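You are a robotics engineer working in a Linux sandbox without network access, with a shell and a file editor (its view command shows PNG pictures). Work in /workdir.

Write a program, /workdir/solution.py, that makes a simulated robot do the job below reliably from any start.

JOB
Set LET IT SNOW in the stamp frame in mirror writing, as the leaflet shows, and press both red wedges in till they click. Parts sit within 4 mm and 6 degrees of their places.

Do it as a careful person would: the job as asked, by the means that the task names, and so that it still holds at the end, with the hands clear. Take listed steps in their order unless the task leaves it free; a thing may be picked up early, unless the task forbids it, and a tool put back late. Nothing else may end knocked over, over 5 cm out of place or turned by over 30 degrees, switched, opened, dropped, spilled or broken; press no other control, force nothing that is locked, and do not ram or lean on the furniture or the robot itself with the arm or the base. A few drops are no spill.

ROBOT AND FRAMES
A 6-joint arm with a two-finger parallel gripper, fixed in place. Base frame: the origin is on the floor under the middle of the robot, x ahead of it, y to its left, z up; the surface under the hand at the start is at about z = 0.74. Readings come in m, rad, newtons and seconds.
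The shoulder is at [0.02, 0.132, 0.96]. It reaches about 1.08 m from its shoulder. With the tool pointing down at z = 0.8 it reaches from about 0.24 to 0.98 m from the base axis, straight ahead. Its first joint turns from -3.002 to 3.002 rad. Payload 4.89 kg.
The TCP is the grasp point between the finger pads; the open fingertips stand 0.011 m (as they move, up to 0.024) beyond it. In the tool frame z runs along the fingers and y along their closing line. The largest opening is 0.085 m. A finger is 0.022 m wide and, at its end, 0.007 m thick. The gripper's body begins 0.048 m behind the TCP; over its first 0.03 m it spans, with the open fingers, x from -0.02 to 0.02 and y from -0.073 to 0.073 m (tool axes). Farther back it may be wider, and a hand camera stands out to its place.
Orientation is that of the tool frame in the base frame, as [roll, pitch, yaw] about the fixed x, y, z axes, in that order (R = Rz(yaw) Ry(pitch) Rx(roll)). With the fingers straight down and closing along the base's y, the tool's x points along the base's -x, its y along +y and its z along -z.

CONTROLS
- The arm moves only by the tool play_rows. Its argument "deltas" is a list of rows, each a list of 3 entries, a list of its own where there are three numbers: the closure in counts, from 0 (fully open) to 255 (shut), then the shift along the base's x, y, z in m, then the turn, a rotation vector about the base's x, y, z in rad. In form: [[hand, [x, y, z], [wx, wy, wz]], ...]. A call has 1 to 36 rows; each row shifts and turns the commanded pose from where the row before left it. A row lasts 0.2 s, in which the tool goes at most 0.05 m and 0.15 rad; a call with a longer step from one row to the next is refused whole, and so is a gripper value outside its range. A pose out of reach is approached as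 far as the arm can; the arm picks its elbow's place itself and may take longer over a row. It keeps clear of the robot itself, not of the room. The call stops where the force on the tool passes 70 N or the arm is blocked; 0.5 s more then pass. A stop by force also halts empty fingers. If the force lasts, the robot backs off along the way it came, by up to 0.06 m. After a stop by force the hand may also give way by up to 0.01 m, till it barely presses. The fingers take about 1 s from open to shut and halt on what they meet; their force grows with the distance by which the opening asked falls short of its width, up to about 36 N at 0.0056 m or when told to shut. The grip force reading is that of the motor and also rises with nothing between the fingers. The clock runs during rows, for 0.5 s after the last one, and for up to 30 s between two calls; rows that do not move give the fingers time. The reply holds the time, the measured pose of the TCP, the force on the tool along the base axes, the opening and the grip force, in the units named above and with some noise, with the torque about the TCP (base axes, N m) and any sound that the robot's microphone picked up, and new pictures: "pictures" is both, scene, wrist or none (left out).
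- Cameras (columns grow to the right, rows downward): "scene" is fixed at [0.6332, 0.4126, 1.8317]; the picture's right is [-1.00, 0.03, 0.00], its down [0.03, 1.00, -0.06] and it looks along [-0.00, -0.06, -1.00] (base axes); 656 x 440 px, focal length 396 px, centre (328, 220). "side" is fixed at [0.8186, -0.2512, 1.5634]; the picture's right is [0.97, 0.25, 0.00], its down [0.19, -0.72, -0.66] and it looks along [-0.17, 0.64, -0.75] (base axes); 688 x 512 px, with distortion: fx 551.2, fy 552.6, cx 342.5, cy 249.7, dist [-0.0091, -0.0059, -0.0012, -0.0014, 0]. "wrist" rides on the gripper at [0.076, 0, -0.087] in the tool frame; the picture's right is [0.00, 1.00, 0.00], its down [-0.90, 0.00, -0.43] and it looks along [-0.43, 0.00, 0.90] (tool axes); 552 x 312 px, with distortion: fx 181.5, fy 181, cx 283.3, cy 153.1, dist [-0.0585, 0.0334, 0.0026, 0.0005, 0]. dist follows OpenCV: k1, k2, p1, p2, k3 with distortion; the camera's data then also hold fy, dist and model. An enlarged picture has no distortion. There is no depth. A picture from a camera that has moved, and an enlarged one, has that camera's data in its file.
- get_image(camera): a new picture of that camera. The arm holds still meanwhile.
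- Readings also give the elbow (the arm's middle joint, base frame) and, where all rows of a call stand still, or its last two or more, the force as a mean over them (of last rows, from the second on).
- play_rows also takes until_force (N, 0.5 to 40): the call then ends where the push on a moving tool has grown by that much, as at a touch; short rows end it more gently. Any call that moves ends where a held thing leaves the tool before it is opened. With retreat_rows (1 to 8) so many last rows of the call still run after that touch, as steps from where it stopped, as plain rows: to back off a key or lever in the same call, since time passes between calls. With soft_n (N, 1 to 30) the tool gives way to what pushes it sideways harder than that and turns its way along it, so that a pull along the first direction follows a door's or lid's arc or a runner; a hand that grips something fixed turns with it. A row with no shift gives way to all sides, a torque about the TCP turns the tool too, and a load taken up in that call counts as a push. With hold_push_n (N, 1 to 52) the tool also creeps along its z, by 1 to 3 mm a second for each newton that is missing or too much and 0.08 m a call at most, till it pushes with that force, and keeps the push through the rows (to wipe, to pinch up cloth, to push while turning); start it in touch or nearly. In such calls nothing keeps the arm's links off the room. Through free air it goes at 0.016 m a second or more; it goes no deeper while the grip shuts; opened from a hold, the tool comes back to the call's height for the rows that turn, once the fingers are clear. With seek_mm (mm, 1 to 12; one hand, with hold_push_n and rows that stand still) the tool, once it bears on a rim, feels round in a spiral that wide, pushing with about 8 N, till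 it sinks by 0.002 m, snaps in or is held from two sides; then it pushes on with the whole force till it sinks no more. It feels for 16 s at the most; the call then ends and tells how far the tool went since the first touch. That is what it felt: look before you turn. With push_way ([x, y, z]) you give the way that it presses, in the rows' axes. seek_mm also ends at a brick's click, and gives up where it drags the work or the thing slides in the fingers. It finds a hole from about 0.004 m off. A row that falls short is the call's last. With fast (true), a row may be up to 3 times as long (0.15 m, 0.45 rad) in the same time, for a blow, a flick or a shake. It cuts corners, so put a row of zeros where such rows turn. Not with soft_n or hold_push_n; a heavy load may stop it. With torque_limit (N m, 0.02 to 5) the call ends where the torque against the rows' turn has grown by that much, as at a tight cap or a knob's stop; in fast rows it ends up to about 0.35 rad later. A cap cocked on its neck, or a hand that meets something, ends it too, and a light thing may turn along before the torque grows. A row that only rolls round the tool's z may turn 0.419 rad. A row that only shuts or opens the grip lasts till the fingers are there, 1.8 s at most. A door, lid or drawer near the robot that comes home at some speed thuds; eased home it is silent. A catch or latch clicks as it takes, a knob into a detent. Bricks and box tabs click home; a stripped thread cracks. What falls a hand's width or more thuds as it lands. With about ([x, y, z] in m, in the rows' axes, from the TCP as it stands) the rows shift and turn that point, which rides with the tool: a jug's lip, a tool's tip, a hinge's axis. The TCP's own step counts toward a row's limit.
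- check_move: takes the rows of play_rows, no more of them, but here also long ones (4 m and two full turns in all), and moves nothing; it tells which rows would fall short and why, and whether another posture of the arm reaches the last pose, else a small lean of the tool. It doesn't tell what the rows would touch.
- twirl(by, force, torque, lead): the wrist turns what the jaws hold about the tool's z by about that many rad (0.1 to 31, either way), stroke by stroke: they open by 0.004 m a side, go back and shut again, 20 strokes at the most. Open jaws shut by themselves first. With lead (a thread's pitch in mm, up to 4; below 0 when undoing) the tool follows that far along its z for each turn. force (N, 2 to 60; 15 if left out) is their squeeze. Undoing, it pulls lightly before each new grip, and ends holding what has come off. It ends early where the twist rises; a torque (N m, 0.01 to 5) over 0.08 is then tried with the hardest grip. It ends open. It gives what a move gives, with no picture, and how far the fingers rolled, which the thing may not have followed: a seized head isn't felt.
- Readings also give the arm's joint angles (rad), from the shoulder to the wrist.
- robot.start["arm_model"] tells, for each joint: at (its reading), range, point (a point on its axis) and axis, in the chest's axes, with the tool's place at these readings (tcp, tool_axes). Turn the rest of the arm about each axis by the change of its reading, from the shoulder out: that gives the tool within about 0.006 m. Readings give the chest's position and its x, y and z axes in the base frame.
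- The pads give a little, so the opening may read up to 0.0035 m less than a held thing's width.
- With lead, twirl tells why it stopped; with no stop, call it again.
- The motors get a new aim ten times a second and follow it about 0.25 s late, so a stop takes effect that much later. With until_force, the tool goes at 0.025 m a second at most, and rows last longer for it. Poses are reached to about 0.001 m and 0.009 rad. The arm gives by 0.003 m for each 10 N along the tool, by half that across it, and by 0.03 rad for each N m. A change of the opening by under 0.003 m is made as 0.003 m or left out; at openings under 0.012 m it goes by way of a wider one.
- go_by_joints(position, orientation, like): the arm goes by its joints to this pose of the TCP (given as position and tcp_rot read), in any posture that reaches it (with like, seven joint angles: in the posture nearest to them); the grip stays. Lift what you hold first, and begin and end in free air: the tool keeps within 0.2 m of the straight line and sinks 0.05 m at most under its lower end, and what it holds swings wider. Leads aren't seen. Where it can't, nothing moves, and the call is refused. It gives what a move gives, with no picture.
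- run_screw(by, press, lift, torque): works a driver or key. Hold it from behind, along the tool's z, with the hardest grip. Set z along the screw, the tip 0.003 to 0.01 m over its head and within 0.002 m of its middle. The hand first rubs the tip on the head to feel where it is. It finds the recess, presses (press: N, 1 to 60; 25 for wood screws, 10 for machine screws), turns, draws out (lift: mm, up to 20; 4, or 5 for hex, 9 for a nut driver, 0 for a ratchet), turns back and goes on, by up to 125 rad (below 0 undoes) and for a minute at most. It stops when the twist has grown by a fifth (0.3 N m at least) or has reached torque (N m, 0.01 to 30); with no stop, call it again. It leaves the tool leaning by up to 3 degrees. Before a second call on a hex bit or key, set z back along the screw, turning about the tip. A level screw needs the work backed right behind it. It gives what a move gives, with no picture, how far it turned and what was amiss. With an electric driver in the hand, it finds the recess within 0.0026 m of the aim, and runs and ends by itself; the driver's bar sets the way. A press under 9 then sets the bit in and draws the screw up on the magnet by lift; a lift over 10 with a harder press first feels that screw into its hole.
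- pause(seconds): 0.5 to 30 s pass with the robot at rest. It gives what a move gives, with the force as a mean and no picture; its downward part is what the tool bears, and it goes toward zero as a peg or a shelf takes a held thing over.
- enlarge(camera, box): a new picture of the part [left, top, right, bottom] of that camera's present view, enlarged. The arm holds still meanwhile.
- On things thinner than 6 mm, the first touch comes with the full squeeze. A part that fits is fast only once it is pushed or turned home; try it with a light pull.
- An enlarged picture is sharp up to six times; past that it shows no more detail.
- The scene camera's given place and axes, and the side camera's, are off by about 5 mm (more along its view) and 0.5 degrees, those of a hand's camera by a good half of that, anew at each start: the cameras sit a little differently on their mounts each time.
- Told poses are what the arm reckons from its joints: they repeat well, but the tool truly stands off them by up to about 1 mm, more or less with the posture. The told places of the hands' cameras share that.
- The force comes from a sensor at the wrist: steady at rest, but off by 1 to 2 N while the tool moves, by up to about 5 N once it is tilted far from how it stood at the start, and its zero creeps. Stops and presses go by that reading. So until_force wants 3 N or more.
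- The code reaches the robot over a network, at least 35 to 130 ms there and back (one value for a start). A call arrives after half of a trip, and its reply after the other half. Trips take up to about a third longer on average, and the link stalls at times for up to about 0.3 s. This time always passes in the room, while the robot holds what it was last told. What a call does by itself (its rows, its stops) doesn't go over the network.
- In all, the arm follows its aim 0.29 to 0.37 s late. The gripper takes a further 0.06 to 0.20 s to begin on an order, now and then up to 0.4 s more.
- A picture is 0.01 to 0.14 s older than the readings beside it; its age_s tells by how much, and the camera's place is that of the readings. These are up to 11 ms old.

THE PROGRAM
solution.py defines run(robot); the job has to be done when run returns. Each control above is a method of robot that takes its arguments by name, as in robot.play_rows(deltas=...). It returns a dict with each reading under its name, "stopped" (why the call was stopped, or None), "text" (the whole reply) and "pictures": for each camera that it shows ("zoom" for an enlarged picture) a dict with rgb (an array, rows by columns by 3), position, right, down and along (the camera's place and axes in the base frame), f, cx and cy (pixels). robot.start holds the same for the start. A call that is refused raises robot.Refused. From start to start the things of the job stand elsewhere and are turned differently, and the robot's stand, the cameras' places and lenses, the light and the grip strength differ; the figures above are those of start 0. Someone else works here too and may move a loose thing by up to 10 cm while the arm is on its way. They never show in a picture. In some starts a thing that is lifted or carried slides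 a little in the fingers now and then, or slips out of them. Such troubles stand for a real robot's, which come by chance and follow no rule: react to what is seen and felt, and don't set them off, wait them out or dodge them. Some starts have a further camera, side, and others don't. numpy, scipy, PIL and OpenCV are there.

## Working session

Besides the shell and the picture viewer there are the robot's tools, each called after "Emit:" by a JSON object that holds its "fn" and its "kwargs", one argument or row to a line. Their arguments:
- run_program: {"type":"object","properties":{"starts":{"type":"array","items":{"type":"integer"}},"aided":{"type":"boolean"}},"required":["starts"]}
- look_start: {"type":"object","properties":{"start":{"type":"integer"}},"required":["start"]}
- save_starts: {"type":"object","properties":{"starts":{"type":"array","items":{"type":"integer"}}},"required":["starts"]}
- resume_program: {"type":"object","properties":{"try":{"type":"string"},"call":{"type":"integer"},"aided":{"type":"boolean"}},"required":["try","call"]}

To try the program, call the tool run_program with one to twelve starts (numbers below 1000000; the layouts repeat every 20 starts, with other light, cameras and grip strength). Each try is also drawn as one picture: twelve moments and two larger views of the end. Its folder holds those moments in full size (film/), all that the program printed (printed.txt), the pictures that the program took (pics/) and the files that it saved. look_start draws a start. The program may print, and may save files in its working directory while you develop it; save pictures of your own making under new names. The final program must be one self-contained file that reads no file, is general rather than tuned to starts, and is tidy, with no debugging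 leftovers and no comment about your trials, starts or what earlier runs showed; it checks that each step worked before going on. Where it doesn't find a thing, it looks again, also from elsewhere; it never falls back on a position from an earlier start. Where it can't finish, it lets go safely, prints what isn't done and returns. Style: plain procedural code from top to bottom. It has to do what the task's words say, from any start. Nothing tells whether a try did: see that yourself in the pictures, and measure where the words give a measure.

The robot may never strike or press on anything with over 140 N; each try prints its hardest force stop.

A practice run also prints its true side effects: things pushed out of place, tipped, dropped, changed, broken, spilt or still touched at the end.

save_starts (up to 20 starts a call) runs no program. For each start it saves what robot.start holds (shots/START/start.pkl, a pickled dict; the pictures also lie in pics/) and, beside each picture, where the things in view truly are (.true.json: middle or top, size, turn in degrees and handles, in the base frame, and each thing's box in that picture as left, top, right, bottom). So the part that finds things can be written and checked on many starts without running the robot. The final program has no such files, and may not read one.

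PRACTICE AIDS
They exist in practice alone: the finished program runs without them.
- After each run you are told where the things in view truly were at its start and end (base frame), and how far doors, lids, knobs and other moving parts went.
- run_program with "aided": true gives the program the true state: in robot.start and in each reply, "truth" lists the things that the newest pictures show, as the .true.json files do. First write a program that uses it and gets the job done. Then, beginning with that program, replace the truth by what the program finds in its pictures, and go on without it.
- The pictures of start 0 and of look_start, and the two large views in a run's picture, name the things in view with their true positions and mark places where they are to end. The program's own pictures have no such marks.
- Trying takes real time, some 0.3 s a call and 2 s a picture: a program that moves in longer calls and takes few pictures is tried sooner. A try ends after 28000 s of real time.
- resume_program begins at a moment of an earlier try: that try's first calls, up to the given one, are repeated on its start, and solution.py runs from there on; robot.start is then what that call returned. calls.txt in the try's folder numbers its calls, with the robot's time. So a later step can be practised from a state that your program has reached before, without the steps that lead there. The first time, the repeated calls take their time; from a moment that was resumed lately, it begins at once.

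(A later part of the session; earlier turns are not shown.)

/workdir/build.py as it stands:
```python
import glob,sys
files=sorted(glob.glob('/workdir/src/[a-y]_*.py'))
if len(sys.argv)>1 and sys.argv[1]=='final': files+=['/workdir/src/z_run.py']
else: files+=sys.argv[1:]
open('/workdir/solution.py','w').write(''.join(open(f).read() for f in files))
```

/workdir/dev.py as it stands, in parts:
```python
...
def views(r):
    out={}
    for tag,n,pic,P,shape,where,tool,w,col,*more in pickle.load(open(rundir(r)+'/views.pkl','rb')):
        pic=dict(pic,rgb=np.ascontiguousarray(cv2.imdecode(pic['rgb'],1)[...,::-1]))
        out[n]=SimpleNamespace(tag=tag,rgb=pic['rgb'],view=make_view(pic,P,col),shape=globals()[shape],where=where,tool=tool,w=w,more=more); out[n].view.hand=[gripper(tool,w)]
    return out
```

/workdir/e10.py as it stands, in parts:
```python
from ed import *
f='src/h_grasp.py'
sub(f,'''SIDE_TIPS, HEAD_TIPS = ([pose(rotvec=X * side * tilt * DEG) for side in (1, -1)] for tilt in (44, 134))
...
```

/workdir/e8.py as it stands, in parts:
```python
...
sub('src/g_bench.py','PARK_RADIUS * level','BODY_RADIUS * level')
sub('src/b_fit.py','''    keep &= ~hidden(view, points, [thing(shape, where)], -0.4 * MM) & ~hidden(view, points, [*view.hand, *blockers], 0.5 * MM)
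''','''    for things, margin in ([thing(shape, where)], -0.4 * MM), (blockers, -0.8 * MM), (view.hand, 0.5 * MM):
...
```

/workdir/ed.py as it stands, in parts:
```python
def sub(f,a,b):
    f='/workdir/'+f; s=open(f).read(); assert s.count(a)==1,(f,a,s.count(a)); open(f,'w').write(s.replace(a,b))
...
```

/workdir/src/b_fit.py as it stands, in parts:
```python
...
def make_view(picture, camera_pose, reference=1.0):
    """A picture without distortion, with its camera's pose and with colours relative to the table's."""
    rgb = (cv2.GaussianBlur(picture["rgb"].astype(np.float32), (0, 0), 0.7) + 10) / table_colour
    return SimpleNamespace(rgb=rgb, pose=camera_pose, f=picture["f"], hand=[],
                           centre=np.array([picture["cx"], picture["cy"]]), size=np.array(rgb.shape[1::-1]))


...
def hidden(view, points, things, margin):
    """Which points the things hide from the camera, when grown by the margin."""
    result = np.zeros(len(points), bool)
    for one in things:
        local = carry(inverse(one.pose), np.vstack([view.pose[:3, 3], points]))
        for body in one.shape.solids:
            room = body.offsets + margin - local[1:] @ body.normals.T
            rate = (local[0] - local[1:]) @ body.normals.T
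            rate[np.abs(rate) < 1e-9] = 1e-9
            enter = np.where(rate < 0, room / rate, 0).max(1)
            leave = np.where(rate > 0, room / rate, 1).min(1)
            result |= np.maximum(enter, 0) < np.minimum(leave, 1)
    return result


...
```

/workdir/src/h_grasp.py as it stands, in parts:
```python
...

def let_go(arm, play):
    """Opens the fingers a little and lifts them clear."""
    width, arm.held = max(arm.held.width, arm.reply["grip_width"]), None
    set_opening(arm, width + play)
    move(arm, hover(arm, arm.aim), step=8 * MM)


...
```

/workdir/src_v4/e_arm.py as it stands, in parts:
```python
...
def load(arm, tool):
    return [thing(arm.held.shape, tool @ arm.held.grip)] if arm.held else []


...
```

```bash
cd /workdir && python3 - <<'E'
from ed import *
sub('src/b_fit.py','+ 10) / table_colour','+ 10) / reference')
sub('src/b_fit.py','room = body.offsets','slack = body.offsets')
sub('src/b_fit.py','np.where(rate < 0, room / rate','np.where(rate < 0, slack / rate')
sub('src/b_fit.py','np.where(rate > 0, room / rate','np.where(rate > 0, slack / rate')
sub('src/h_grasp.py','def let_go(arm, play):','def let_go(arm, clearance):')
sub('src/h_grasp.py','width + play)','width + clearance)')
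E
grep -n "table_colour=" src/*.py; rm -rf src_v5; cp -r src src_v5; python3 build.py src/z_run.py dbg.py
```

```text
src/z_run.py:63:    arm = SimpleNamespace(robot=robot, closure=0, held=None, table_colour=1.0, calibrated=False, safe_height=WARY_HEIGHT)
```

Emit:
{"fn": "run_program", "kwargs": {
  "starts": [116,117,118,119,120,121,122,123,124,125,126,127]
}}

```text
start 116: the program ran to its end; ended at 690 s after 446 calls; force stops 0; side effects: none; picture: runs/049_start116/film.png
truly, at the start (base frame, m): stamp frame middle [0.696, 0.544, 0.749], turned 156.0 degrees; letter l stamp middle [0.415, 0.592, 0.759], turned -34.0 degrees; letter e stamp middle [0.826, 0.331, 0.759], turned 142.0 degrees; letter t stamp middle [0.525, 0.682, 0.759], turned -152.0 degrees; blank spacer middle [0.88, 0.209, 0.757], turned -171.0 degrees; letter i stamp middle [0.873, 0.295, 0.759], turned -88.0 degrees; letter t stamp middle [0.362, 0.704, 0.759], turned 156.0 degrees; snowflake stamp middle [0.489, 0.591, 0.759], turned 72.0 degrees; letter s stamp middle [0.855, 0.166, 0.759], turned 47.0 degrees; letter n stamp middle [0.452, 0.549, 0.759], turned -150.0 degrees; letter o stamp middle [0.783, 0.358, 0.759], turned 105.0 degrees; letter w stamp middle [0.4, 0.673, 0.759], turned 4.0 degrees; snowflake stamp middle [0.734, 0.395, 0.754], turned 136.0 degrees; spacing bar middle [0.523, 0.748, 0.752], turned -45.0 degrees; spacing bar middle [0.921, 0.351, 0.752], turned -45.0 degrees; locking wedge middle [0.457, 0.735, 0.753], turned -7.0 degrees
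truly, at the end (base frame, m): stamp frame middle [0.696, 0.544, 0.749], turned 156.0 degrees; letter l stamp middle [0.623, 0.531, 0.76], turned 156.0 degrees; letter e stamp middle [0.645, 0.521, 0.76], turned 156.0 degrees; letter t stamp middle [0.667, 0.511, 0.76], turned 156.0 degrees; blank spacer middle [0.689, 0.502, 0.758], turned 156.0 degrees; letter i stamp middle [0.711, 0.492, 0.76], turned 156.0 degrees; letter t stamp middle [0.733, 0.482, 0.76], turned 156.0 degrees; snowflake stamp middle [0.752, 0.526, 0.76], turned -24.0 degrees; letter s stamp middle [0.664, 0.565, 0.76], turned -24.0 degrees; letter n stamp middle [0.686, 0.555, 0.76], turned 156.0 degrees; letter o stamp middle [0.708, 0.545, 0.76], turned -24.0 degrees; letter w stamp middle [0.73, 0.536, 0.76], turned 156.0 degrees; snowflake stamp middle [0.642, 0.575, 0.76], turned 156.0 degrees; spacing bar middle [0.708, 0.572, 0.754], turned 156.0 degrees; spacing bar middle [0.689, 0.528, 0.754], turned -24.0 degrees; locking wedge middle [0.683, 0.604, 0.758], turned 156.0 degrees
LET IT SNOW is set and both wedges have clicked.

start 117: the program ran to its end; ended at 750 s after 458 calls; force stops 0; side effects: none; picture: runs/049_start117/film.png
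truly, at the start (base frame, m): stamp frame middle [0.571, 0.415, 0.749], turned -45.0 degrees; letter l stamp middle [0.361, 0.523, 0.759], turned 31.0 degrees; letter e stamp middle [0.874, 0.206, 0.759], turned -159.0 degrees; letter t stamp middle [0.444, 0.567, 0.759], turned -80.0 degrees; blank spacer middle [0.783, 0.122, 0.757], turned -112.0 degrees; letter i stamp middle [0.766, 0.239, 0.759], turned 52.0 degrees; letter t stamp middle [0.298, 0.639, 0.759], turned -72.0 degrees; snowflake stamp middle [0.428, 0.641, 0.759], turned 89.0 degrees; letter s stamp middle [0.805, 0.183, 0.759], turned 1.0 degrees; letter n stamp middle [0.444, 0.495, 0.759], turned -48.0 degrees; letter o stamp middle [0.834, 0.243, 0.759], turned -74.0 degrees; letter w stamp middle [0.374, 0.589, 0.759], turned 32.0 degrees; snowflake stamp middle [0.684, 0.285, 0.759], turned -6.0 degrees; spacing bar middle [0.453, 0.677, 0.752], turned -45.0 degrees; spacing bar middle [0.851, 0.301, 0.752], turned -40.0 degrees; locking wedge middle [0.512, 0.558, 0.753], turned 49.0 degrees
truly, at the end (base frame, m): stamp frame middle [0.571, 0.415, 0.749], turned -45.0 degrees; letter l stamp middle [0.644, 0.402, 0.76], turned -45.0 degrees; letter e stamp middle [0.627, 0.418, 0.76], turned -45.0 degrees; letter t stamp middle [0.609, 0.435, 0.76], turned -45.0 degrees; blank spacer middle [0.592, 0.452, 0.758], turned 135.0 degrees; letter i stamp middle [0.575, 0.469, 0.76], turned -45.0 degrees; letter t stamp middle [0.557, 0.487, 0.76], turned -45.0 degrees; snowflake stamp middle [0.524, 0.452, 0.76], turned -45.0 degrees; letter s stamp middle [0.593, 0.384, 0.76], turned -45.0 degrees; letter n stamp middle [0.576, 0.401, 0.76], turned -45.0 degrees; letter o stamp middle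 [0.559, 0.418, 0.76], turned -45.0 degrees; letter w stamp middle [0.541, 0.435, 0.76], turned -45.0 degrees; snowflake stamp middle [0.61, 0.367, 0.76], turned -45.0 degrees; spacing bar middle [0.583, 0.427, 0.754], turned 135.0 degrees; spacing bar middle [0.549, 0.394, 0.754], turned -45.0 degrees; locking wedge middle [0.562, 0.355, 0.758], turned 135.0 degrees
LET IT SNOW is set and both wedges have clicked.

start 118: the program ran to its end; ended at 921 s after 624 calls; force stops 0; side effects: none; picture: runs/049_start118/film.png
truly, at the start (base frame, m): stamp frame middle [0.671, 0.417, 0.749], turned -137.0 degrees; letter l stamp middle [0.531, 0.583, 0.759], turned 0.0 degrees; letter e stamp middle [0.83, 0.076, 0.759], turned -109.0 degrees; letter t stamp middle [0.436, 0.717, 0.759], turned -131.0 degrees; blank spacer middle [0.803, 0.129, 0.757], turned -79.0 degrees; letter i stamp middle [0.841, 0.182, 0.759], turned 54.0 degrees; letter t stamp middle [0.426, 0.578, 0.759], turned 175.0 degrees; snowflake stamp middle [0.587, 0.53, 0.754], turned 157.0 degrees; letter s stamp middle [0.877, 0.138, 0.759], turned 52.0 degrees; letter n stamp middle [0.466, 0.499, 0.759], turned 59.0 degrees; letter o stamp middle [0.788, 0.276, 0.759], turned -38.0 degrees; letter w stamp middle [0.372, 0.632, 0.759], turned 162.0 degrees; snowflake stamp middle [0.696, 0.194, 0.759], turned 135.0 degrees; spacing bar middle [0.505, 0.652, 0.752], turned 66.0 degrees; spacing bar middle [0.903, 0.264, 0.752], turned -42.0 degrees; locking wedge middle [0.552, 0.479, 0.748], turned 64.0 degrees
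truly, at the end (base frame, m): stamp frame middle [0.671, 0.417, 0.749], turned -137.0 degrees; letter l stamp middle [0.655, 0.345, 0.76], turned -137.0 degrees; letter e stamp middle [0.673, 0.361, 0.76], turned -137.0 degrees; letter t stamp middle [0.744, 0.428, 0.76], turned -137.0 degrees; blank spacer middle [0.708, 0.394, 0.758], turned 43.0 degrees; letter i stamp middle [0.726, 0.411, 0.76], turned 43.0 degrees; letter t stamp middle [0.69, 0.378, 0.76], turned -137.0 degrees; snowflake stamp middle [0.622, 0.38, 0.76], turned -137.0 degrees; letter s stamp middle [0.64, 0.396, 0.76], turned 43.0 degrees; letter n stamp middle [0.657, 0.412, 0.76], turned 43.0 degrees; letter o stamp middle [0.675, 0.429, 0.76], turned 43.0 degrees; letter w stamp middle [0.692, 0.445, 0.76], turned -137.0 degrees; snowflake stamp middle [0.711, 0.463, 0.76], turned -137.0 degrees; spacing bar middle [0.65, 0.439, 0.754], turned -137.0 degrees; spacing bar middle [0.683, 0.404, 0.754], turned 43.0 degrees; locking wedge middle [0.611, 0.428, 0.758], turned -137.0 degrees
Setback: the L did not come to lie between the fingers.
Setback: the bar slipped out of the fingers.
LET IT SNOW is set and both wedges have clicked.

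start 119: the program ran to its end; ended at 715 s after 452 calls; force stops 0; side effects: none; picture: runs/049_start119/film.png
truly, at the start (base frame, m): stamp frame middle [0.676, 0.357, 0.749], turned -28.0 degrees; letter l stamp middle [0.445, 0.517, 0.759], turned 81.0 degrees; letter e stamp middle [0.92, 0.097, 0.759], turned -41.0 degrees; letter t stamp middle [0.448, 0.585, 0.759], turned 99.0 degrees; blank spacer middle [0.84, 0.106, 0.757], turned -104.0 degrees; letter i stamp middle [0.869, 0.147, 0.759], turned -43.0 degrees; letter t stamp middle [0.383, 0.536, 0.759], turned -47.0 degrees; snowflake stamp middle [0.555, 0.467, 0.759], turned -80.0 degrees; letter s stamp middle [0.863, 0.038, 0.759], turned -46.0 degrees; letter n stamp middle [0.487, 0.436, 0.759], turned -46.0 degrees; letter o stamp middle [0.852, 0.197, 0.759], turned -179.0 degrees; letter w stamp middle [0.525, 0.54, 0.759], turned 119.0 degrees; snowflake stamp middle [0.811, 0.163, 0.759], turned 100.0 degrees; spacing bar middle [0.523, 0.609, 0.752], turned -44.0 degrees; spacing bar middle [0.931, 0.182, 0.752], turned -44.0 degrees; locking wedge middle [0.508, 0.496, 0.753], turned -64.0 degrees
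truly, at the end (base frame, m): stamp frame middle [0.676, 0.358, 0.749], turned -28.0 degrees; letter l stamp middle [0.75, 0.366, 0.76], turned -28.0 degrees; letter e stamp middle [0.729, 0.377, 0.76], turned -28.0 degrees; letter t stamp middle [0.707, 0.389, 0.76], turned -28.0 degrees; blank spacer middle [0.686, 0.4, 0.758], turned 152.0 degrees; letter i stamp middle [0.665, 0.411, 0.76], turned -28.0 degrees; letter t stamp middle [0.642, 0.423, 0.76], turned -28.0 degrees; snowflake stamp middle [0.728, 0.324, 0.76], turned -28.0 degrees; letter s stamp middle [0.706, 0.335, 0.76], turned -28.0 degrees; letter n stamp middle [0.685, 0.346, 0.76], turned -28.0 degrees; letter o stamp middle [0.664, 0.357, 0.76], turned 152.0 degrees; letter w stamp middle [0.642, 0.368, 0.76], turned -28.0 degrees; snowflake stamp middle [0.621, 0.38, 0.76], turned 152.0 degrees; spacing bar middle [0.685, 0.373, 0.754], turned -28.0 degrees; spacing bar middle [0.662, 0.331, 0.754], turned -28.0 degrees; locking wedge middle [0.686, 0.298, 0.758], turned 152.0 degrees
LET IT SNOW is set and both wedges have clicked.

start 120: the program ran to its end; ended at 719 s after 481 calls; force stops 0; side effects: none; picture: runs/049_start120/film.png
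truly, at the start (base frame, m): stamp frame middle [0.642, 0.411, 0.749], turned 132.0 degrees; letter l stamp middle [0.482, 0.471, 0.759], turned -106.0 degrees; letter e stamp middle [0.843, 0.279, 0.759], turned -177.0 degrees; letter t stamp middle [0.371, 0.577, 0.759], turned 4.0 degrees; blank spacer middle [0.829, 0.205, 0.757], turned -161.0 degrees; letter i stamp middle [0.837, 0.407, 0.754], turned -48.0 degrees; letter t stamp middle [0.407, 0.611, 0.759], turned -127.0 degrees; snowflake stamp middle [0.534, 0.573, 0.759], turned -37.0 degrees; letter s stamp middle [0.871, 0.1, 0.759], turned -69.0 degrees; letter n stamp middle [0.438, 0.659, 0.759], turned -150.0 degrees; letter o stamp middle [0.823, 0.138, 0.759], turned 11.0 degrees; letter w stamp middle [0.454, 0.59, 0.759], turned -134.0 degrees; snowflake stamp middle [0.894, 0.146, 0.759], turned -152.0 degrees; spacing bar middle [0.51, 0.722, 0.752], turned 139.0 degrees; spacing bar middle [0.948, 0.258, 0.752], turned -44.0 degrees; locking wedge middle [0.617, 0.625, 0.753], turned -51.0 degrees
truly, at the end (base frame, m): stamp frame middle [0.642, 0.411, 0.749], turned 132.0 degrees; letter l stamp middle [0.57, 0.428, 0.76], turned 132.0 degrees; letter e stamp middle [0.586, 0.41, 0.76], turned 132.0 degrees; letter t stamp middle [0.65, 0.338, 0.76], turned 132.0 degrees; blank spacer middle [0.618, 0.375, 0.758], turned 132.0 degrees; letter i stamp middle [0.634, 0.357, 0.76], turned -48.0 degrees; letter t stamp middle [0.602, 0.393, 0.76], turned 132.0 degrees; snowflake stamp middle [0.606, 0.46, 0.76], turned -48.0 degrees; letter s stamp middle [0.622, 0.442, 0.76], turned -48.0 degrees; letter n stamp middle [0.638, 0.425, 0.76], turned 132.0 degrees; letter o stamp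 middle [0.654, 0.407, 0.76], turned -48.0 degrees; letter w stamp middle [0.67, 0.389, 0.76], turned 132.0 degrees; snowflake stamp middle [0.686, 0.37, 0.76], turned 132.0 degrees; spacing bar middle [0.664, 0.431, 0.754], turned 132.0 degrees; spacing bar middle [0.628, 0.399, 0.754], turned -48.0 degrees; locking wedge middle [0.702, 0.416, 0.758], turned -48.0 degrees
LET IT SNOW is set and both wedges have clicked.

start 121: the program ran to its end; ended at 747 s after 493 calls; force stops 0; side effects: none; picture: runs/049_start121/film.png
truly, at the start (base frame, m): stamp frame middle [0.612, -0.171, 0.749], turned -62.0 degrees; letter l stamp middle [0.547, 0.061, 0.759], turned 11.0 degrees; letter e stamp middle [0.526, -0.384, 0.759], turned 175.0 degrees; letter t stamp middle [0.632, 0.178, 0.759], turned 84.0 degrees; blank spacer middle [0.639, -0.33, 0.757], turned -131.0 degrees; letter i stamp middle [0.559, -0.524, 0.759], turned -101.0 degrees; letter t stamp middle [0.578, 0.173, 0.759], turned 144.0 degrees; snowflake stamp middle [0.504, 0.086, 0.759], turned 89.0 degrees; letter s stamp middle [0.538, -0.48, 0.759], turned -102.0 degrees; letter n stamp middle [0.523, 0.162, 0.759], turned -106.0 degrees; letter o stamp middle [0.581, -0.369, 0.759], turned 62.0 degrees; letter w stamp middle [0.653, 0.129, 0.759], turned 76.0 degrees; snowflake stamp middle [0.52, -0.326, 0.759], turned -88.0 degrees; spacing bar middle [0.698, 0.125, 0.752], turned -92.0 degrees; spacing bar middle [0.699, -0.453, 0.752], turned -90.0 degrees; locking wedge middle [0.565, 0.111, 0.753], turned -36.0 degrees
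truly, at the end (base frame, m): stamp frame middle [0.612, -0.171, 0.749], turned -62.0 degrees; letter l stamp middle [0.677, -0.205, 0.76], turned -62.0 degrees; letter e stamp middle [0.666, -0.184, 0.76], turned -62.0 degrees; letter t stamp middle [0.655, -0.163, 0.76], turned -62.0 degrees; blank spacer middle [0.644, -0.142, 0.758], turned -62.0 degrees; letter i stamp middle [0.632, -0.12, 0.76], turned -62.0 degrees; letter t stamp middle [0.621, -0.099, 0.76], turned -62.0 degrees; snowflake stamp middle [0.578, -0.121, 0.76], turned 118.0 degrees; letter s stamp middle [0.624, -0.207, 0.76], turned -62.0 degrees; letter n stamp middle [0.612, -0.185, 0.76], turned 118.0 degrees; letter o stamp middle [0.601, -0.164, 0.76], turned 118.0 degrees; letter w stamp middle [0.59, -0.143, 0.76], turned -62.0 degrees; snowflake stamp middle [0.635, -0.228, 0.76], turned -62.0 degrees; spacing bar middle [0.627, -0.162, 0.754], turned 118.0 degrees; spacing bar middle [0.585, -0.185, 0.754], turned -62.0 degrees; locking wedge middle [0.552, -0.162, 0.758], turned -62.0 degrees
Setback: the W is not where it was seen.
LET IT SNOW is set and both wedges have clicked.

start 122: the program ran to its end; ended at 676 s after 429 calls; force stops 0; side effects: none; picture: runs/049_start122/film.png
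truly, at the start (base frame, m): stamp frame middle [0.561, 0.477, 0.749], turned -64.0 degrees; letter l stamp middle [0.399, 0.67, 0.759], turned -42.0 degrees; letter e stamp middle [0.85, 0.293, 0.759], turned 131.0 degrees; letter t stamp middle [0.301, 0.714, 0.759], turned 95.0 degrees; blank spacer middle [0.733, 0.246, 0.757], turned -117.0 degrees; letter i stamp middle [0.777, 0.335, 0.759], turned -90.0 degrees; letter t stamp middle [0.349, 0.693, 0.759], turned 120.0 degrees; snowflake stamp middle [0.386, 0.739, 0.759], turned -132.0 degrees; letter s stamp middle [0.84, 0.217, 0.759], turned -89.0 degrees; letter n stamp middle [0.451, 0.653, 0.759], turned -133.0 degrees; letter o stamp middle [0.801, 0.383, 0.759], turned 23.0 degrees; letter w stamp middle [0.43, 0.704, 0.759], turned -118.0 degrees; snowflake stamp middle [0.721, 0.312, 0.759], turned -59.0 degrees; spacing bar middle [0.485, 0.795, 0.752], turned -42.0 degrees; spacing bar middle [0.874, 0.383, 0.752], turned -39.0 degrees; locking wedge middle [0.352, 0.775, 0.753], turned 49.0 degrees
truly, at the end (base frame, m): stamp frame middle [0.561, 0.477, 0.749], turned -64.0 degrees; letter l stamp middle [0.626, 0.44, 0.76], turned -64.0 degrees; letter e stamp middle [0.615, 0.461, 0.76], turned -64.0 degrees; letter t stamp middle [0.573, 0.548, 0.76], turned -64.0 degrees; blank spacer middle [0.594, 0.505, 0.758], turned -64.0 degrees; letter i stamp middle [0.584, 0.526, 0.76], turned -64.0 degrees; letter t stamp middle [0.605, 0.483, 0.76], turned -64.0 degrees; snowflake stamp middle [0.53, 0.528, 0.76], turned -64.0 degrees; letter s stamp middle [0.572, 0.44, 0.76], turned -64.0 degrees; letter n stamp middle [0.562, 0.462, 0.76], turned -64.0 degrees; letter o stamp middle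 [0.551, 0.484, 0.76], turned 116.0 degrees; letter w stamp middle [0.54, 0.506, 0.76], turned -64.0 degrees; snowflake stamp middle [0.582, 0.419, 0.76], turned -64.0 degrees; spacing bar middle [0.578, 0.484, 0.754], turned -64.0 degrees; spacing bar middle [0.534, 0.463, 0.754], turned 116.0 degrees; locking wedge middle [0.502, 0.488, 0.758], turned -64.0 degrees
LET IT SNOW is set and both wedges have clicked.

start 123: the program ran to its end; ended at 723 s after 489 calls; force stops 0; side effects: none; picture: runs/049_start123/film.png
truly, at the start (base frame, m): stamp frame middle [0.623, 0.393, 0.749], turned 133.0 degrees; letter l stamp middle [0.393, 0.494, 0.759], turned 46.0 degrees; letter e stamp middle [0.842, 0.148, 0.759], turned -34.0 degrees; letter t stamp middle [0.309, 0.581, 0.759], turned 45.0 degrees; blank spacer middle [0.697, 0.14, 0.757], turned 138.0 degrees; letter i stamp middle [0.806, 0.113, 0.759], turned -131.0 degrees; letter t stamp middle [0.29, 0.487, 0.759], turned 125.0 degrees; snowflake stamp middle [0.43, 0.464, 0.759], turned -131.0 degrees; letter s stamp middle [0.788, 0.045, 0.759], turned 96.0 degrees; letter n stamp middle [0.351, 0.424, 0.759], turned -130.0 degrees; letter o stamp middle [0.7, 0.215, 0.759], turned 89.0 degrees; letter w stamp middle [0.368, 0.537, 0.759], turned -128.0 degrees; snowflake stamp middle [0.771, 0.218, 0.759], turned 128.0 degrees; spacing bar middle [0.432, 0.586, 0.752], turned -49.0 degrees; spacing bar middle [0.843, 0.233, 0.752], turned -37.0 degrees; locking wedge middle [0.475, 0.482, 0.753], turned 76.0 degrees
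truly, at the end (base frame, m): stamp frame middle [0.623, 0.393, 0.749], turned 133.0 degrees; letter l stamp middle [0.551, 0.41, 0.76], turned 133.0 degrees; letter e stamp middle [0.567, 0.392, 0.76], turned 133.0 degrees; letter t stamp middle [0.633, 0.321, 0.76], turned 133.0 degrees; blank spacer middle [0.6, 0.357, 0.758], turned 133.0 degrees; letter i stamp middle [0.616, 0.339, 0.76], turned 133.0 degrees; letter t stamp middle [0.584, 0.375, 0.76], turned 133.0 degrees; snowflake stamp middle [0.586, 0.442, 0.76], turned 133.0 degrees; letter s stamp middle [0.603, 0.425, 0.76], turned 133.0 degrees; letter n stamp middle [0.619, 0.407, 0.76], turned 133.0 degrees; letter o stamp middle [0.635, 0.389, 0.76], turned -47.0 degrees; letter w stamp middle [0.651, 0.372, 0.76], turned 133.0 degrees; snowflake stamp middle [0.668, 0.353, 0.76], turned 133.0 degrees; spacing bar middle [0.645, 0.414, 0.754], turned -47.0 degrees; spacing bar middle [0.61, 0.381, 0.754], turned -47.0 degrees; locking wedge middle [0.635, 0.453, 0.758], turned 134.0 degrees
Setback: the bar slipped out of the fingers.
LET IT SNOW is set and both wedges have clicked.

start 124: the program ran to its end; ended at 615 s after 403 calls; force stops 0; side effects: none; picture: runs/049_start124/film.png
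truly, at the start (base frame, m): stamp frame middle [0.641, 0.465, 0.749], turned -100.0 degrees; letter l stamp middle [0.388, 0.678, 0.759], turned 102.0 degrees; letter e stamp middle [0.831, 0.15, 0.759], turned -154.0 degrees; letter t stamp middle [0.487, 0.599, 0.759], turned -125.0 degrees; blank spacer middle [0.752, 0.198, 0.757], turned 137.0 degrees; letter i stamp middle [0.788, 0.256, 0.759], turned -38.0 degrees; letter t stamp middle [0.42, 0.719, 0.759], turned -3.0 degrees; snowflake stamp middle [0.496, 0.657, 0.759], turned 71.0 degrees; letter s stamp middle [0.731, 0.29, 0.759], turned -109.0 degrees; letter n stamp middle [0.332, 0.64, 0.759], turned 154.0 degrees; letter o stamp middle [0.782, 0.325, 0.759], turned -45.0 degrees; letter w stamp middle [0.449, 0.673, 0.759], turned 134.0 degrees; snowflake stamp middle [0.689, 0.249, 0.759], turned -177.0 degrees; spacing bar middle [0.48, 0.737, 0.752], turned -43.0 degrees; spacing bar middle [0.895, 0.301, 0.752], turned -48.0 degrees; locking wedge middle [0.555, 0.657, 0.757], turned 47.0 degrees
truly, at the end (base frame, m): stamp frame middle [0.642, 0.465, 0.749], turned -100.0 degrees; letter l stamp middle [0.673, 0.398, 0.76], turned -100.0 degrees; letter e stamp middle [0.677, 0.421, 0.76], turned -100.0 degrees; letter t stamp middle [0.681, 0.445, 0.76], turned -100.0 degrees; blank spacer middle [0.685, 0.469, 0.758], turned -100.0 degrees; letter i stamp middle [0.689, 0.492, 0.76], turned 80.0 degrees; letter t stamp middle [0.693, 0.518, 0.76], turned -100.0 degrees; snowflake stamp middle [0.646, 0.525, 0.76], turned 80.0 degrees; letter s stamp middle [0.629, 0.429, 0.76], turned -100.0 degrees; letter n stamp middle [0.633, 0.453, 0.76], turned -100.0 degrees; letter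 o stamp middle [0.637, 0.477, 0.76], turned 80.0 degrees; letter w stamp middle [0.642, 0.501, 0.76], turned -100.0 degrees; snowflake stamp middle [0.625, 0.406, 0.76], turned -100.0 degrees; spacing bar middle [0.612, 0.469, 0.754], turned -100.0 degrees; spacing bar middle [0.659, 0.461, 0.754], turned 80.0 degrees; locking wedge middle [0.587, 0.438, 0.758], turned 80.0 degrees
LET IT SNOW is set and both wedges have clicked.

start 125: the program ran to its end; ended at 667 s after 480 calls; force stops 0; side effects: none; picture: runs/049_start125/film.png
truly, at the start (base frame, m): stamp frame middle [0.668, 0.375, 0.749], turned -46.0 degrees; letter l stamp middle [0.384, 0.469, 0.759], turned 41.0 degrees; letter e stamp middle [0.865, 0.151, 0.759], turned 114.0 degrees; letter t stamp middle [0.426, 0.549, 0.759], turned 51.0 degrees; blank spacer middle [0.798, 0.218, 0.757], turned 137.0 degrees; letter i stamp middle [0.787, 0.173, 0.759], turned 47.0 degrees; letter t stamp middle [0.381, 0.537, 0.759], turned -49.0 degrees; snowflake stamp middle [0.439, 0.425, 0.759], turned -73.0 degrees; letter s stamp middle [0.859, 0.071, 0.759], turned -49.0 degrees; letter n stamp middle [0.489, 0.47, 0.759], turned -70.0 degrees; letter o stamp middle [0.829, 0.041, 0.759], turned -116.0 degrees; letter w stamp middle [0.473, 0.568, 0.759], turned 69.0 degrees; snowflake stamp middle [0.765, 0.1, 0.759], turned -46.0 degrees; spacing bar middle [0.523, 0.607, 0.752], turned -45.0 degrees; spacing bar middle [0.937, 0.203, 0.752], turned -44.0 degrees; locking wedge middle [0.595, 0.524, 0.757], turned 45.0 degrees
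truly, at the end (base frame, m): stamp frame middle [0.668, 0.375, 0.749], turned -46.0 degrees; letter l stamp middle [0.74, 0.36, 0.76], turned -46.0 degrees; letter e stamp middle [0.724, 0.377, 0.76], turned -46.0 degrees; letter t stamp middle [0.707, 0.395, 0.76], turned -46.0 degrees; blank spacer middle [0.69, 0.412, 0.758], turned 134.0 degrees; letter i stamp middle [0.673, 0.429, 0.76], turned -46.0 degrees; letter t stamp middle [0.656, 0.447, 0.76], turned -46.0 degrees; snowflake stamp middle [0.706, 0.327, 0.76], turned -46.0 degrees; letter s stamp middle [0.689, 0.344, 0.76], turned -46.0 degrees; letter n stamp middle [0.673, 0.361, 0.76], turned 134.0 degrees; letter o stamp middle [0.656, 0.378, 0.76], turned 134.0 degrees; letter w stamp middle [0.639, 0.395, 0.76], turned -46.0 degrees; snowflake stamp middle [0.621, 0.414, 0.76], turned -46.0 degrees; spacing bar middle [0.68, 0.388, 0.754], turned -46.0 degrees; spacing bar middle [0.646, 0.354, 0.754], turned -46.0 degrees; locking wedge middle [0.608, 0.366, 0.758], turned -46.0 degrees
LET IT SNOW is set and both wedges have clicked.

start 126: the program ran to its end; ended at 702 s after 489 calls; force stops 0; side effects: none; picture: runs/049_start126/film.png
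truly, at the start (base frame, m): stamp frame middle [0.638, 0.502, 0.749], turned -49.0 degrees; letter l stamp middle [0.523, 0.586, 0.754], turned 166.0 degrees; letter e stamp middle [0.843, 0.232, 0.759], turned 169.0 degrees; letter t stamp middle [0.375, 0.643, 0.759], turned 131.0 degrees; blank spacer middle [0.705, 0.251, 0.757], turned 58.0 degrees; letter i stamp middle [0.744, 0.318, 0.759], turned -54.0 degrees; letter t stamp middle [0.31, 0.678, 0.759], turned -48.0 degrees; snowflake stamp middle [0.445, 0.612, 0.759], turned -123.0 degrees; letter s stamp middle [0.784, 0.221, 0.759], turned -46.0 degrees; letter n stamp middle [0.368, 0.566, 0.759], turned -23.0 degrees; letter o stamp middle [0.736, 0.368, 0.759], turned -41.0 degrees; letter w stamp middle [0.371, 0.743, 0.759], turned 72.0 degrees; snowflake stamp middle [0.689, 0.338, 0.759], turned 161.0 degrees; spacing bar middle [0.453, 0.748, 0.752], turned -45.0 degrees; spacing bar middle [0.85, 0.351, 0.752], turned -45.0 degrees; locking wedge middle [0.55, 0.681, 0.753], turned 97.0 degrees
truly, at the end (base frame, m): stamp frame middle [0.638, 0.502, 0.749], turned -49.0 degrees; letter l stamp middle [0.709, 0.483, 0.76], turned -49.0 degrees; letter e stamp middle [0.694, 0.501, 0.76], turned -49.0 degrees; letter t stamp middle [0.678, 0.519, 0.76], turned -49.0 degrees; blank spacer middle [0.663, 0.538, 0.758], turned -49.0 degrees; letter i stamp middle [0.647, 0.556, 0.76], turned -49.0 degrees; letter t stamp middle [0.631, 0.575, 0.76], turned -49.0 degrees; snowflake stamp middle [0.594, 0.544, 0.76], turned 131.0 degrees; letter s stamp middle [0.657, 0.47, 0.76], turned -49.0 degrees; letter n stamp middle [0.642, 0.488, 0.76], turned -49.0 degrees; letter o stamp middle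 [0.626, 0.506, 0.76], turned -49.0 degrees; letter w stamp middle [0.61, 0.525, 0.76], turned -49.0 degrees; snowflake stamp middle [0.673, 0.452, 0.76], turned 131.0 degrees; spacing bar middle [0.652, 0.513, 0.754], turned 131.0 degrees; spacing bar middle [0.615, 0.482, 0.754], turned -49.0 degrees; locking wedge middle [0.577, 0.498, 0.758], turned 129.0 degrees
Setback: the wedge is not where it was seen.
LET IT SNOW is set and both wedges have clicked.

start 127: the program ran to its end; ended at 693 s after 453 calls; force stops 0; side effects: none; picture: runs/049_start127/film.png
truly, at the start (base frame, m): stamp frame middle [0.663, 0.349, 0.749], turned -45.0 degrees; letter l stamp middle [0.391, 0.466, 0.759], turned -7.0 degrees; letter e stamp middle [0.75, 0.17, 0.759], turned -178.0 degrees; letter t stamp middle [0.431, 0.549, 0.759], turned -73.0 degrees; blank spacer middle [0.815, 0.164, 0.757], turned 129.0 degrees; letter i stamp middle [0.903, 0.192, 0.759], turned 103.0 degrees; letter t stamp middle [0.37, 0.55, 0.759], turned 34.0 degrees; snowflake stamp middle [0.513, 0.492, 0.759], turned -143.0 degrees; letter s stamp middle [0.813, 0.08, 0.759], turned 137.0 degrees; letter n stamp middle [0.557, 0.469, 0.759], turned 98.0 degrees; letter o stamp middle [0.736, 0.257, 0.754], turned 140.0 degrees; letter w stamp middle [0.645, 0.498, 0.754], turned 80.0 degrees; snowflake stamp middle [0.855, 0.028, 0.759], turned 61.0 degrees; spacing bar middle [0.479, 0.616, 0.752], turned -39.0 degrees; spacing bar middle [0.931, 0.23, 0.752], turned 144.0 degrees; locking wedge middle [0.592, 0.557, 0.753], turned 35.0 degrees
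truly, at the end (base frame, m): stamp frame middle [0.663, 0.349, 0.749], turned -45.0 degrees; letter l stamp middle [0.736, 0.335, 0.76], turned -45.0 degrees; letter e stamp middle [0.719, 0.352, 0.76], turned -45.0 degrees; letter t stamp middle [0.702, 0.369, 0.76], turned -45.0 degrees; blank spacer middle [0.685, 0.386, 0.758], turned 135.0 degrees; letter i stamp middle [0.667, 0.403, 0.76], turned 135.0 degrees; letter t stamp middle [0.649, 0.421, 0.76], turned -45.0 degrees; snowflake stamp middle [0.702, 0.301, 0.76], turned -45.0 degrees; letter s stamp middle [0.685, 0.318, 0.76], turned 135.0 degrees; letter n stamp middle [0.668, 0.335, 0.76], turned -45.0 degrees; letter o stamp middle [0.651, 0.352, 0.76], turned 135.0 degrees; letter w stamp middle [0.634, 0.369, 0.76], turned -45.0 degrees; snowflake stamp middle [0.616, 0.387, 0.76], turned -45.0 degrees; spacing bar middle [0.675, 0.361, 0.754], turned -45.0 degrees; spacing bar middle [0.641, 0.328, 0.754], turned 135.0 degrees; locking wedge middle [0.603, 0.34, 0.758], turned -45.0 degrees
LET IT SNOW is set and both wedges have clicked.
```

```bash
cd /workdir && for s in 118 121 123 126; do echo "## $s"; grep -B4 -A7 '!!' runs/049_start$s/trace.txt | grep -v "review\|sight\| frame #" | cut -c1-170; done; echo; grep -h "FLAT\|DIP" runs/049*/trace.txt | awk '{printf "%s %s %s; ",$2,$3,$4}'; echo; grep -c snap runs/049*/trace.txt | tr '\n' ' '
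```

```text
## 118
  53.1  plan 0.1s grip [0.0 0.0 25.7 | 180.0 0.0 -90.0] cost 0.7 w 24 room 9.8 wrist -0.9 seat
  68.6  inspect #41 L 0.99 [531.3 583.0 757.5 | 0.0 0.0 0.2] moved [ 0.3 -0.2  0. ] 
  68.6  plan 0.1s grip [0.0 0.0 25.7 | 180.0 0.0 -90.0] cost 0.7 w 24 room 9.9 wrist -0.9 seat
  75.7   feel False short [ 0.1  0.5 -0.6] F [ 0.4  0.3 -0.1] tips [ -11.  -217.2   13.4]
  79.5 !! pick Setback the L did not come to lie between the fingers #41
  96.7 survey W:0.99 T:0.99 N:0.99 S:0.98 I:0.98 E:0.97 O:0.94 sno:0.94 T:0.93 sno:0.87 L:0.81 bla:0.75 bar:0.99 bar:0.97 wed:0.96 wed:0.62 trays 2 leaflet 1 stage [497.6
  96.7 == fill L [61.2 42.0 12.5 | 0.0 0.0 0.0]
  96.7  plan 0.1s grip [0.0 0.0 25.7 | 180.0 0.0 -90.0] cost 0.7 w 24 room 11.5 wrist -0.9 seat
 110.9  inspect #76 L 0.98 [576.9 623.4 757.5 | 0.0 0.0 1.8] moved [0.2 0.4 0. ] 
--
 515.3  inspect #128 bar 0.99 [505.3 651.5 752.5 | 0.0 0.0 66.0] moved [ 0. -1.  0.] 
 515.3  plan 0.4s grip [0.0 0.0 27.1 | 180.0 0.0 180.0] cost 1.6 w 18 room 10.3 wrist -0.4 seat
 521.4   feel False short [ 0.4 -0.1  0.2] F [ 0.1 -0.2 -0.2] tips [ -38.8 -284.1    9. ]
 523.1  picked w 18.0 [0.0, -0.1, 0.3]
 526.5 !! play Setback the bar slipped out of the fingers #128
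 542.5 survey bar:0.87 wed:0.94 wed:0.66 trays 2 leaflet 1 stage [497.8 298.8 740.2]
 556.9 == fill bar [0.0 -30.0 7.5 | 0.0 0.0 0.0]
 556.9  plan 0.3s grip [0.9 0.0 25.9 | -90.0 35.0 0.0] cost 5.4 w 15 room 4.3 wrist 0.0 STAGE
## 121
 420.5  seat O #70 0.94/0.90 True O [0.2 0.3 0.0 | 0.0 0.0 179.9] 
 420.5 == fill W [-34.8 -6.0 12.5 | 0.0 0.0 0.0]
 420.5  plan 0.1s grip [-0.0 0.0 25.2 | -180.0 0.0 -180.0] cost 0.7 w 30 room 14.6 wrist -1.3 seat
 435.3  STRAY1 3.0s stamp I 0.17 [626.9 72.4 766.6 | 41.9 -60.2 41.7] 
 435.3 !! inspect Setback the W is not where it was seen #74
 450.5 survey W:0.99 sno:0.99 bar:0.99 wed:0.99 wed:0.97 trays 2 leaflet 1 stage [ 450.2 -183.5  740. ]
 461.3 == fill W [-34.8 -6.0 12.5 | 0.0 0.0 0.0]
 461.3  plan 0.1s grip [0.0 -0.0 25.2 | 180.0 0.0 180.0] cost 0.7 w 30 room 14.6 wrist -1.5 seat
## 123
 472.4  inspect #79 bar 0.99 [431.8 586.6 752.8 | 0.0 0.0 131.5] moved [-0.4 -0.1  0. ] 
 472.4  plan 0.4s grip [0.0 -0.0 27.1 | -180.0 0.0 -180.0] cost 1.6 w 18 room 10.3 wrist -1.5 seat
 478.6   feel False short [0.6 0.5 0.3] F [0.3 0.8 1.3] tips [271.    8.8   8.9]
 480.3  picked w 18.0 [-0.6, -0.2, 1.2]
 481.8 !! play Setback the bar slipped out of the fingers #79
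 496.7 survey bar:0.99 wed:0.95 wed:0.88 trays 2 leaflet 1 stage [475.5 290.7 740.5]
 504.8 == fill bar [0.0 -30.0 7.5 | 0.0 0.0 0.0]
 504.8  plan 0.4s grip [-0.0 0.0 27.1 | 180.0 0.0 -0.0] cost 1.6 w 18 room 4.3 wrist 1.6 seat
## 126
 529.0  seat wedge #86 0.80/0.80 True wedge [-0.1 0.2 0.0 | 0.0 0.0 -0.1] 
 529.0 == fill wedge [-36.0 -48.0 12.0 | 0.0 0.0 0.0]
 529.0  plan 2.2s grip [0.0 0.0 23.5 | -90.0 0.0 90.0] cost 1.1 w 36 room 1.9 wrist 0.7 STAGE
 546.4  STRAY1 1.9s wedge wedge 0.10 [564.9 713.4 761.7 | -4.5 -18.4 -44.1] 
 546.4 !! inspect Setback the wedge is not where it was seen #90
 560.6 survey wed:0.99 trays 2 leaflet 1 stage [479.2 362.9 740.3]
 567.7 == fill wedge [-36.0 -48.0 12.0 | 0.0 0.0 0.0]
 567.7  plan 2.1s grip [0.0 0.0 20.0 | -90.0 0.0 90.0] cost 0.7 w 36 room 5.6 wrist 0.5 STAGE

DIP corr 0.2; FLAT True ; DIP corr 0.6; FLAT True ; DIP corr 0.2; FLAT True ; DIP corr -0.1; FLAT True ; DIP corr 2.0; FLAT True ; DIP corr 1.1; FLAT True ; DIP corr -1.0; FLAT True ; DIP corr -1.3; FLAT True ; DIP corr 1.1; FLAT True ; DIP corr 0.9; FLAT True ; DIP corr -0.6; FLAT True ; DIP corr -0.7; FLAT True ; DIP corr 0.7; FLAT True ; DIP corr 0.9; FLAT True ; DIP corr 0.8; FLAT True ; DIP corr 0.7; FLAT True ; DIP corr 0.4; FLAT True ; DIP corr 0.8; FLAT True ; DIP corr -0.7; FLAT True ; DIP corr -0.5; FLAT True ; DIP corr 0.1; FLAT True ; DIP corr -0.3; FLAT True ; DIP corr -0.6; FLAT True ; DIP corr -0.6; FLAT True ; 
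runs/049_start116/trace.txt:2 runs/049_start117/trace.txt:2 runs/049_start118/trace.txt:2 runs/049_start119/trace.txt:2 runs/049_start120/trace.txt:2 runs/049_start121/trace.txt:2 runs/049_start122/trace.txt:2 runs/049_start123/trace.txt:2 runs/049_start124/trace.txt:2 runs/049_start125/trace.txt:2 runs/049_start126/trace.txt:2 runs/049_start127/trace.txt:2 
```

```bash
cd /workdir && awk '$1>526 && $1<760' runs/049_start118/trace.txt | grep -v "review\|sight\| frame #\|feel" | cut -c1-150; cat show.py; python3 - <<'E'
import pickle,cv2,numpy as np,re
ims=[]
for s in range(116,128):
    V=pickle.load(open(f'runs/049_start{s}/views.pkl','rb'))
    fr=[v for v in V if v[0]=='frame'][-1]
    pic=fr[2]; img=cv2.imdecode(pic['rgb'],1); cam=fr[3]; F=fr[9]
    x=(np.arange(400)-199.5)*0.00046; y=-(np.arange(330)-164.5)*0.00046
    P=np.dstack([*np.meshgrid(x,y),np.full((330,400),0.022)])@F[:3,:3].T+F[:3,3]
    L=(P-cam[:3,3])@cam[:3,:3]; px=np.array([pic['cx'],pic['cy']])+pic['f']*L[...,:2]/L[...,2:]
    o=cv2.remap(img,(px-0.5).astype(np.float32),None,cv2.INTER_LINEAR); cv2.putText(o,str(s),(3,14),0,0.5,(0,255,255),1); ims.append(o)
cv2.imwrite('pics/a.png',cv2.resize(np.vstack([np.hstack(ims[k:k+4]) for k in (0,4,8)]),None,fx=0.8,fy=0.8,interpolation=cv2.INTER_AREA))
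E
```

```text
 526.5 !! play Setback the bar slipped out of the fingers #128
 542.5 survey bar:0.87 wed:0.94 wed:0.66 trays 2 leaflet 1 stage [497.8 298.8 740.2]
 556.9 == fill bar [0.0 -30.0 7.5 | 0.0 0.0 0.0]
 556.9  plan 0.3s grip [0.9 0.0 25.9 | -90.0 35.0 0.0] cost 5.4 w 15 room 4.3 wrist 0.0 STAGE
 574.9  STRAY1 2.6s bar bar 0.86 [545.8 587.7 754.5 | 90.0 0.1 -142.5] 
 574.9  inspect #180 bar 0.61 [545.8 587.7 754.5 | 90.0 0.1 -142.5] moved [-0.2  0.1  0.5] 
 581.5  WAY bar #181 thinks 90 0.013 0.005
 581.5  plan 0.3s grip [0.9 -0.0 25.9 | -90.0 35.0 0.0] cost 5.4 w 15 room 4.8 wrist 0.1 STAGE
 591.5  picked w 14.8 [-0.5, -1.2, -0.3]
 609.2  plan 0.2s grip [-50.4 -0.0 59.9 | 180.0 35.0 0.0] cost 7.6 w 18 room 107.1 wrist -0.2 STAGE
 615.0  plan 0.2s grip [-50.4 -0.0 59.9 | 180.0 35.0 0.0] cost 7.6 w 18 room 107.1 wrist -0.2 STAGE
 622.5  picked w 18.0 [0.3, 0.2, 0.3]
 628.2  load #182 0.91 d [-0.2  0.3 -0. ] [-0.   0.2 -0. ] 
 644.2  plan 0.5s grip [-0.0 0.0 27.1 | 180.0 0.0 180.0] cost 1.6 w 18 room 10.3 wrist 1.4 seat
 652.6  inspect #183 bar 0.73 [497.1 299.5 747.7 | 0.0 0.0 -59.8] moved [-0.7  0.7  0. ] 
 653.7  WAY bar #184 thinks 0 0.027 0.005
 653.7  plan 0.4s grip [-0.0 0.0 27.1 | 180.0 0.0 180.0] cost 1.6 w 18 room 10.3 wrist 1.4 seat
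 662.0  picked w 18.0 [0.0, 0.2, 1.1]
 667.2  load #186 0.85 d [ 1.  -0.  -1.2] [ 0.  -0.4  0. ] 
 675.1  DIP corr 1.1
 700.7  FLAT True
 703.4  seat bar #187 0.92/0.91 True bar [0.7 0.7 0.0 | 0.0 0.0 0.0] 
 703.4 == fill wedge [36.0 -48.0 12.0 | 0.0 0.0 0.0]
 703.4  plan 0.2s grip [1.7 0.0 25.4 | -125.0 0.0 -90.0] cost 6.0 w 36 room 3.1 wrist -2.1 STAGE
 707.6  inspect #188 wedge 0.77 [552.5 478.6 748.2 | 90.0 0.0 63.7] moved [ 0.8 -0.7  0. ] 
 707.6  plan 0.1s grip [0.3 0.0 23.4 | -125.0 0.0 -90.0] cost 5.4 w 36 room 1.6 wrist -2.1 STAGE
 715.8  picked w 36.0 [0.5, 0.4, -0.5]
 723.9  load #189 0.87 d [-0.2 -0.   1.3] [-0.   0.3 -0. ] 
 733.1  plan 0.2s grip [0.0 0.0 29.1 | 180.0 0.0 -0.0] cost 1.1 w 16 room 16.7 wrist -0.2 seat
 750.8  STRAY2 2.2s wedge wedge 0.63 [496.8 298.4 752.0 | -0.8 -0.1 -150.0] 
 750.8  inspect #193 wedge 0.67 [496.8 298.4 752.0 | -0.8 -0.1 -150.0] moved [-0.9 -0.4 -0.2] 
 750.8  plan 0.1s grip [0.0 -0.0 29.1 | 180.0 0.0 0.0] cost 1.1 w 16 room 16.2 wrist -0.2 seat
exec(open('/workdir/dev.py').read())
import sys
V=views(sys.argv[1]); ns=[int(a) for a in sys.argv[2:]]
save([draw(V[n].rgb,V[n].view,[(V[n].shape,V[n].where,'%d %s'%(n,V[n].tag))]) for n in ns],cols=min(3,len(ns)))
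```

View /workdir/pics/a.png

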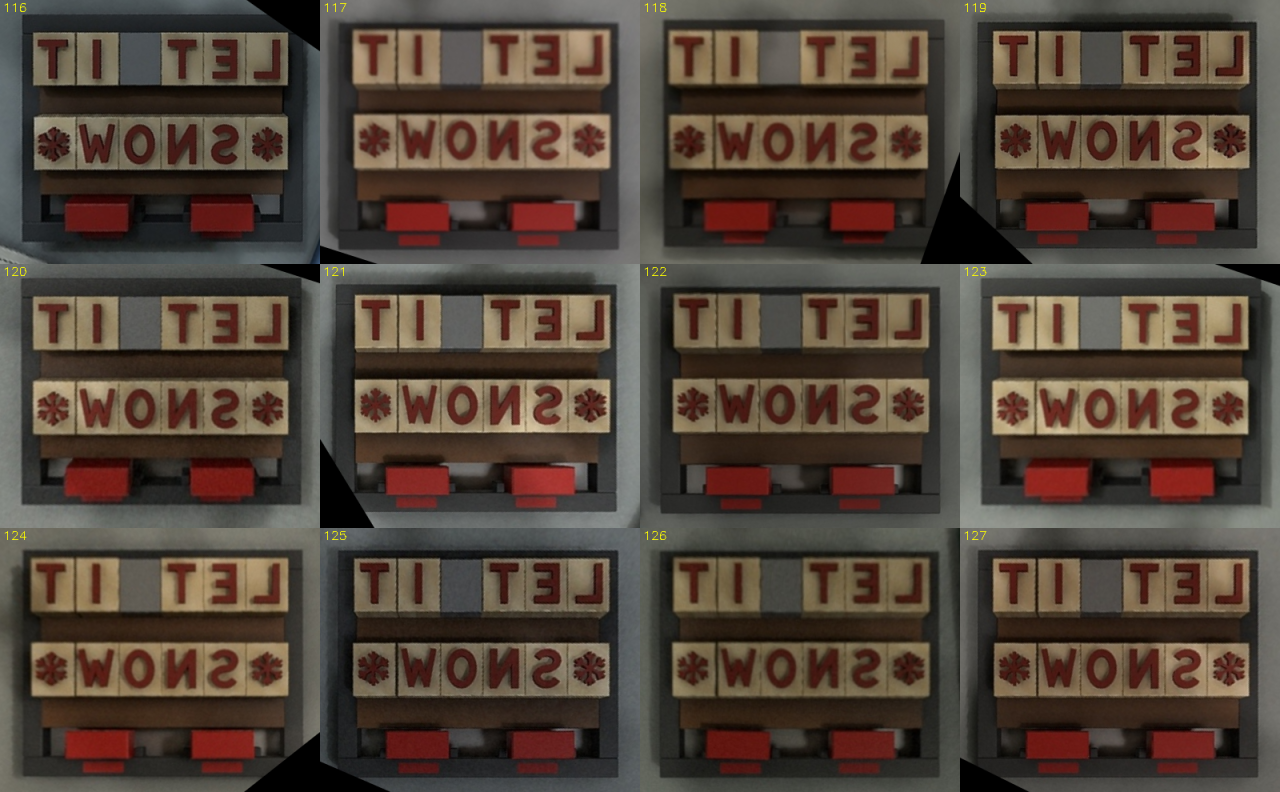

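```bash
cd /workdir && python3 build.py final && grep -c "development\|_wrap\|pickle" solution.py; md5sum solution.py
```

```text
0
bc56f3c125e599285bfe4ed5a4d97c1b  solution.py
```

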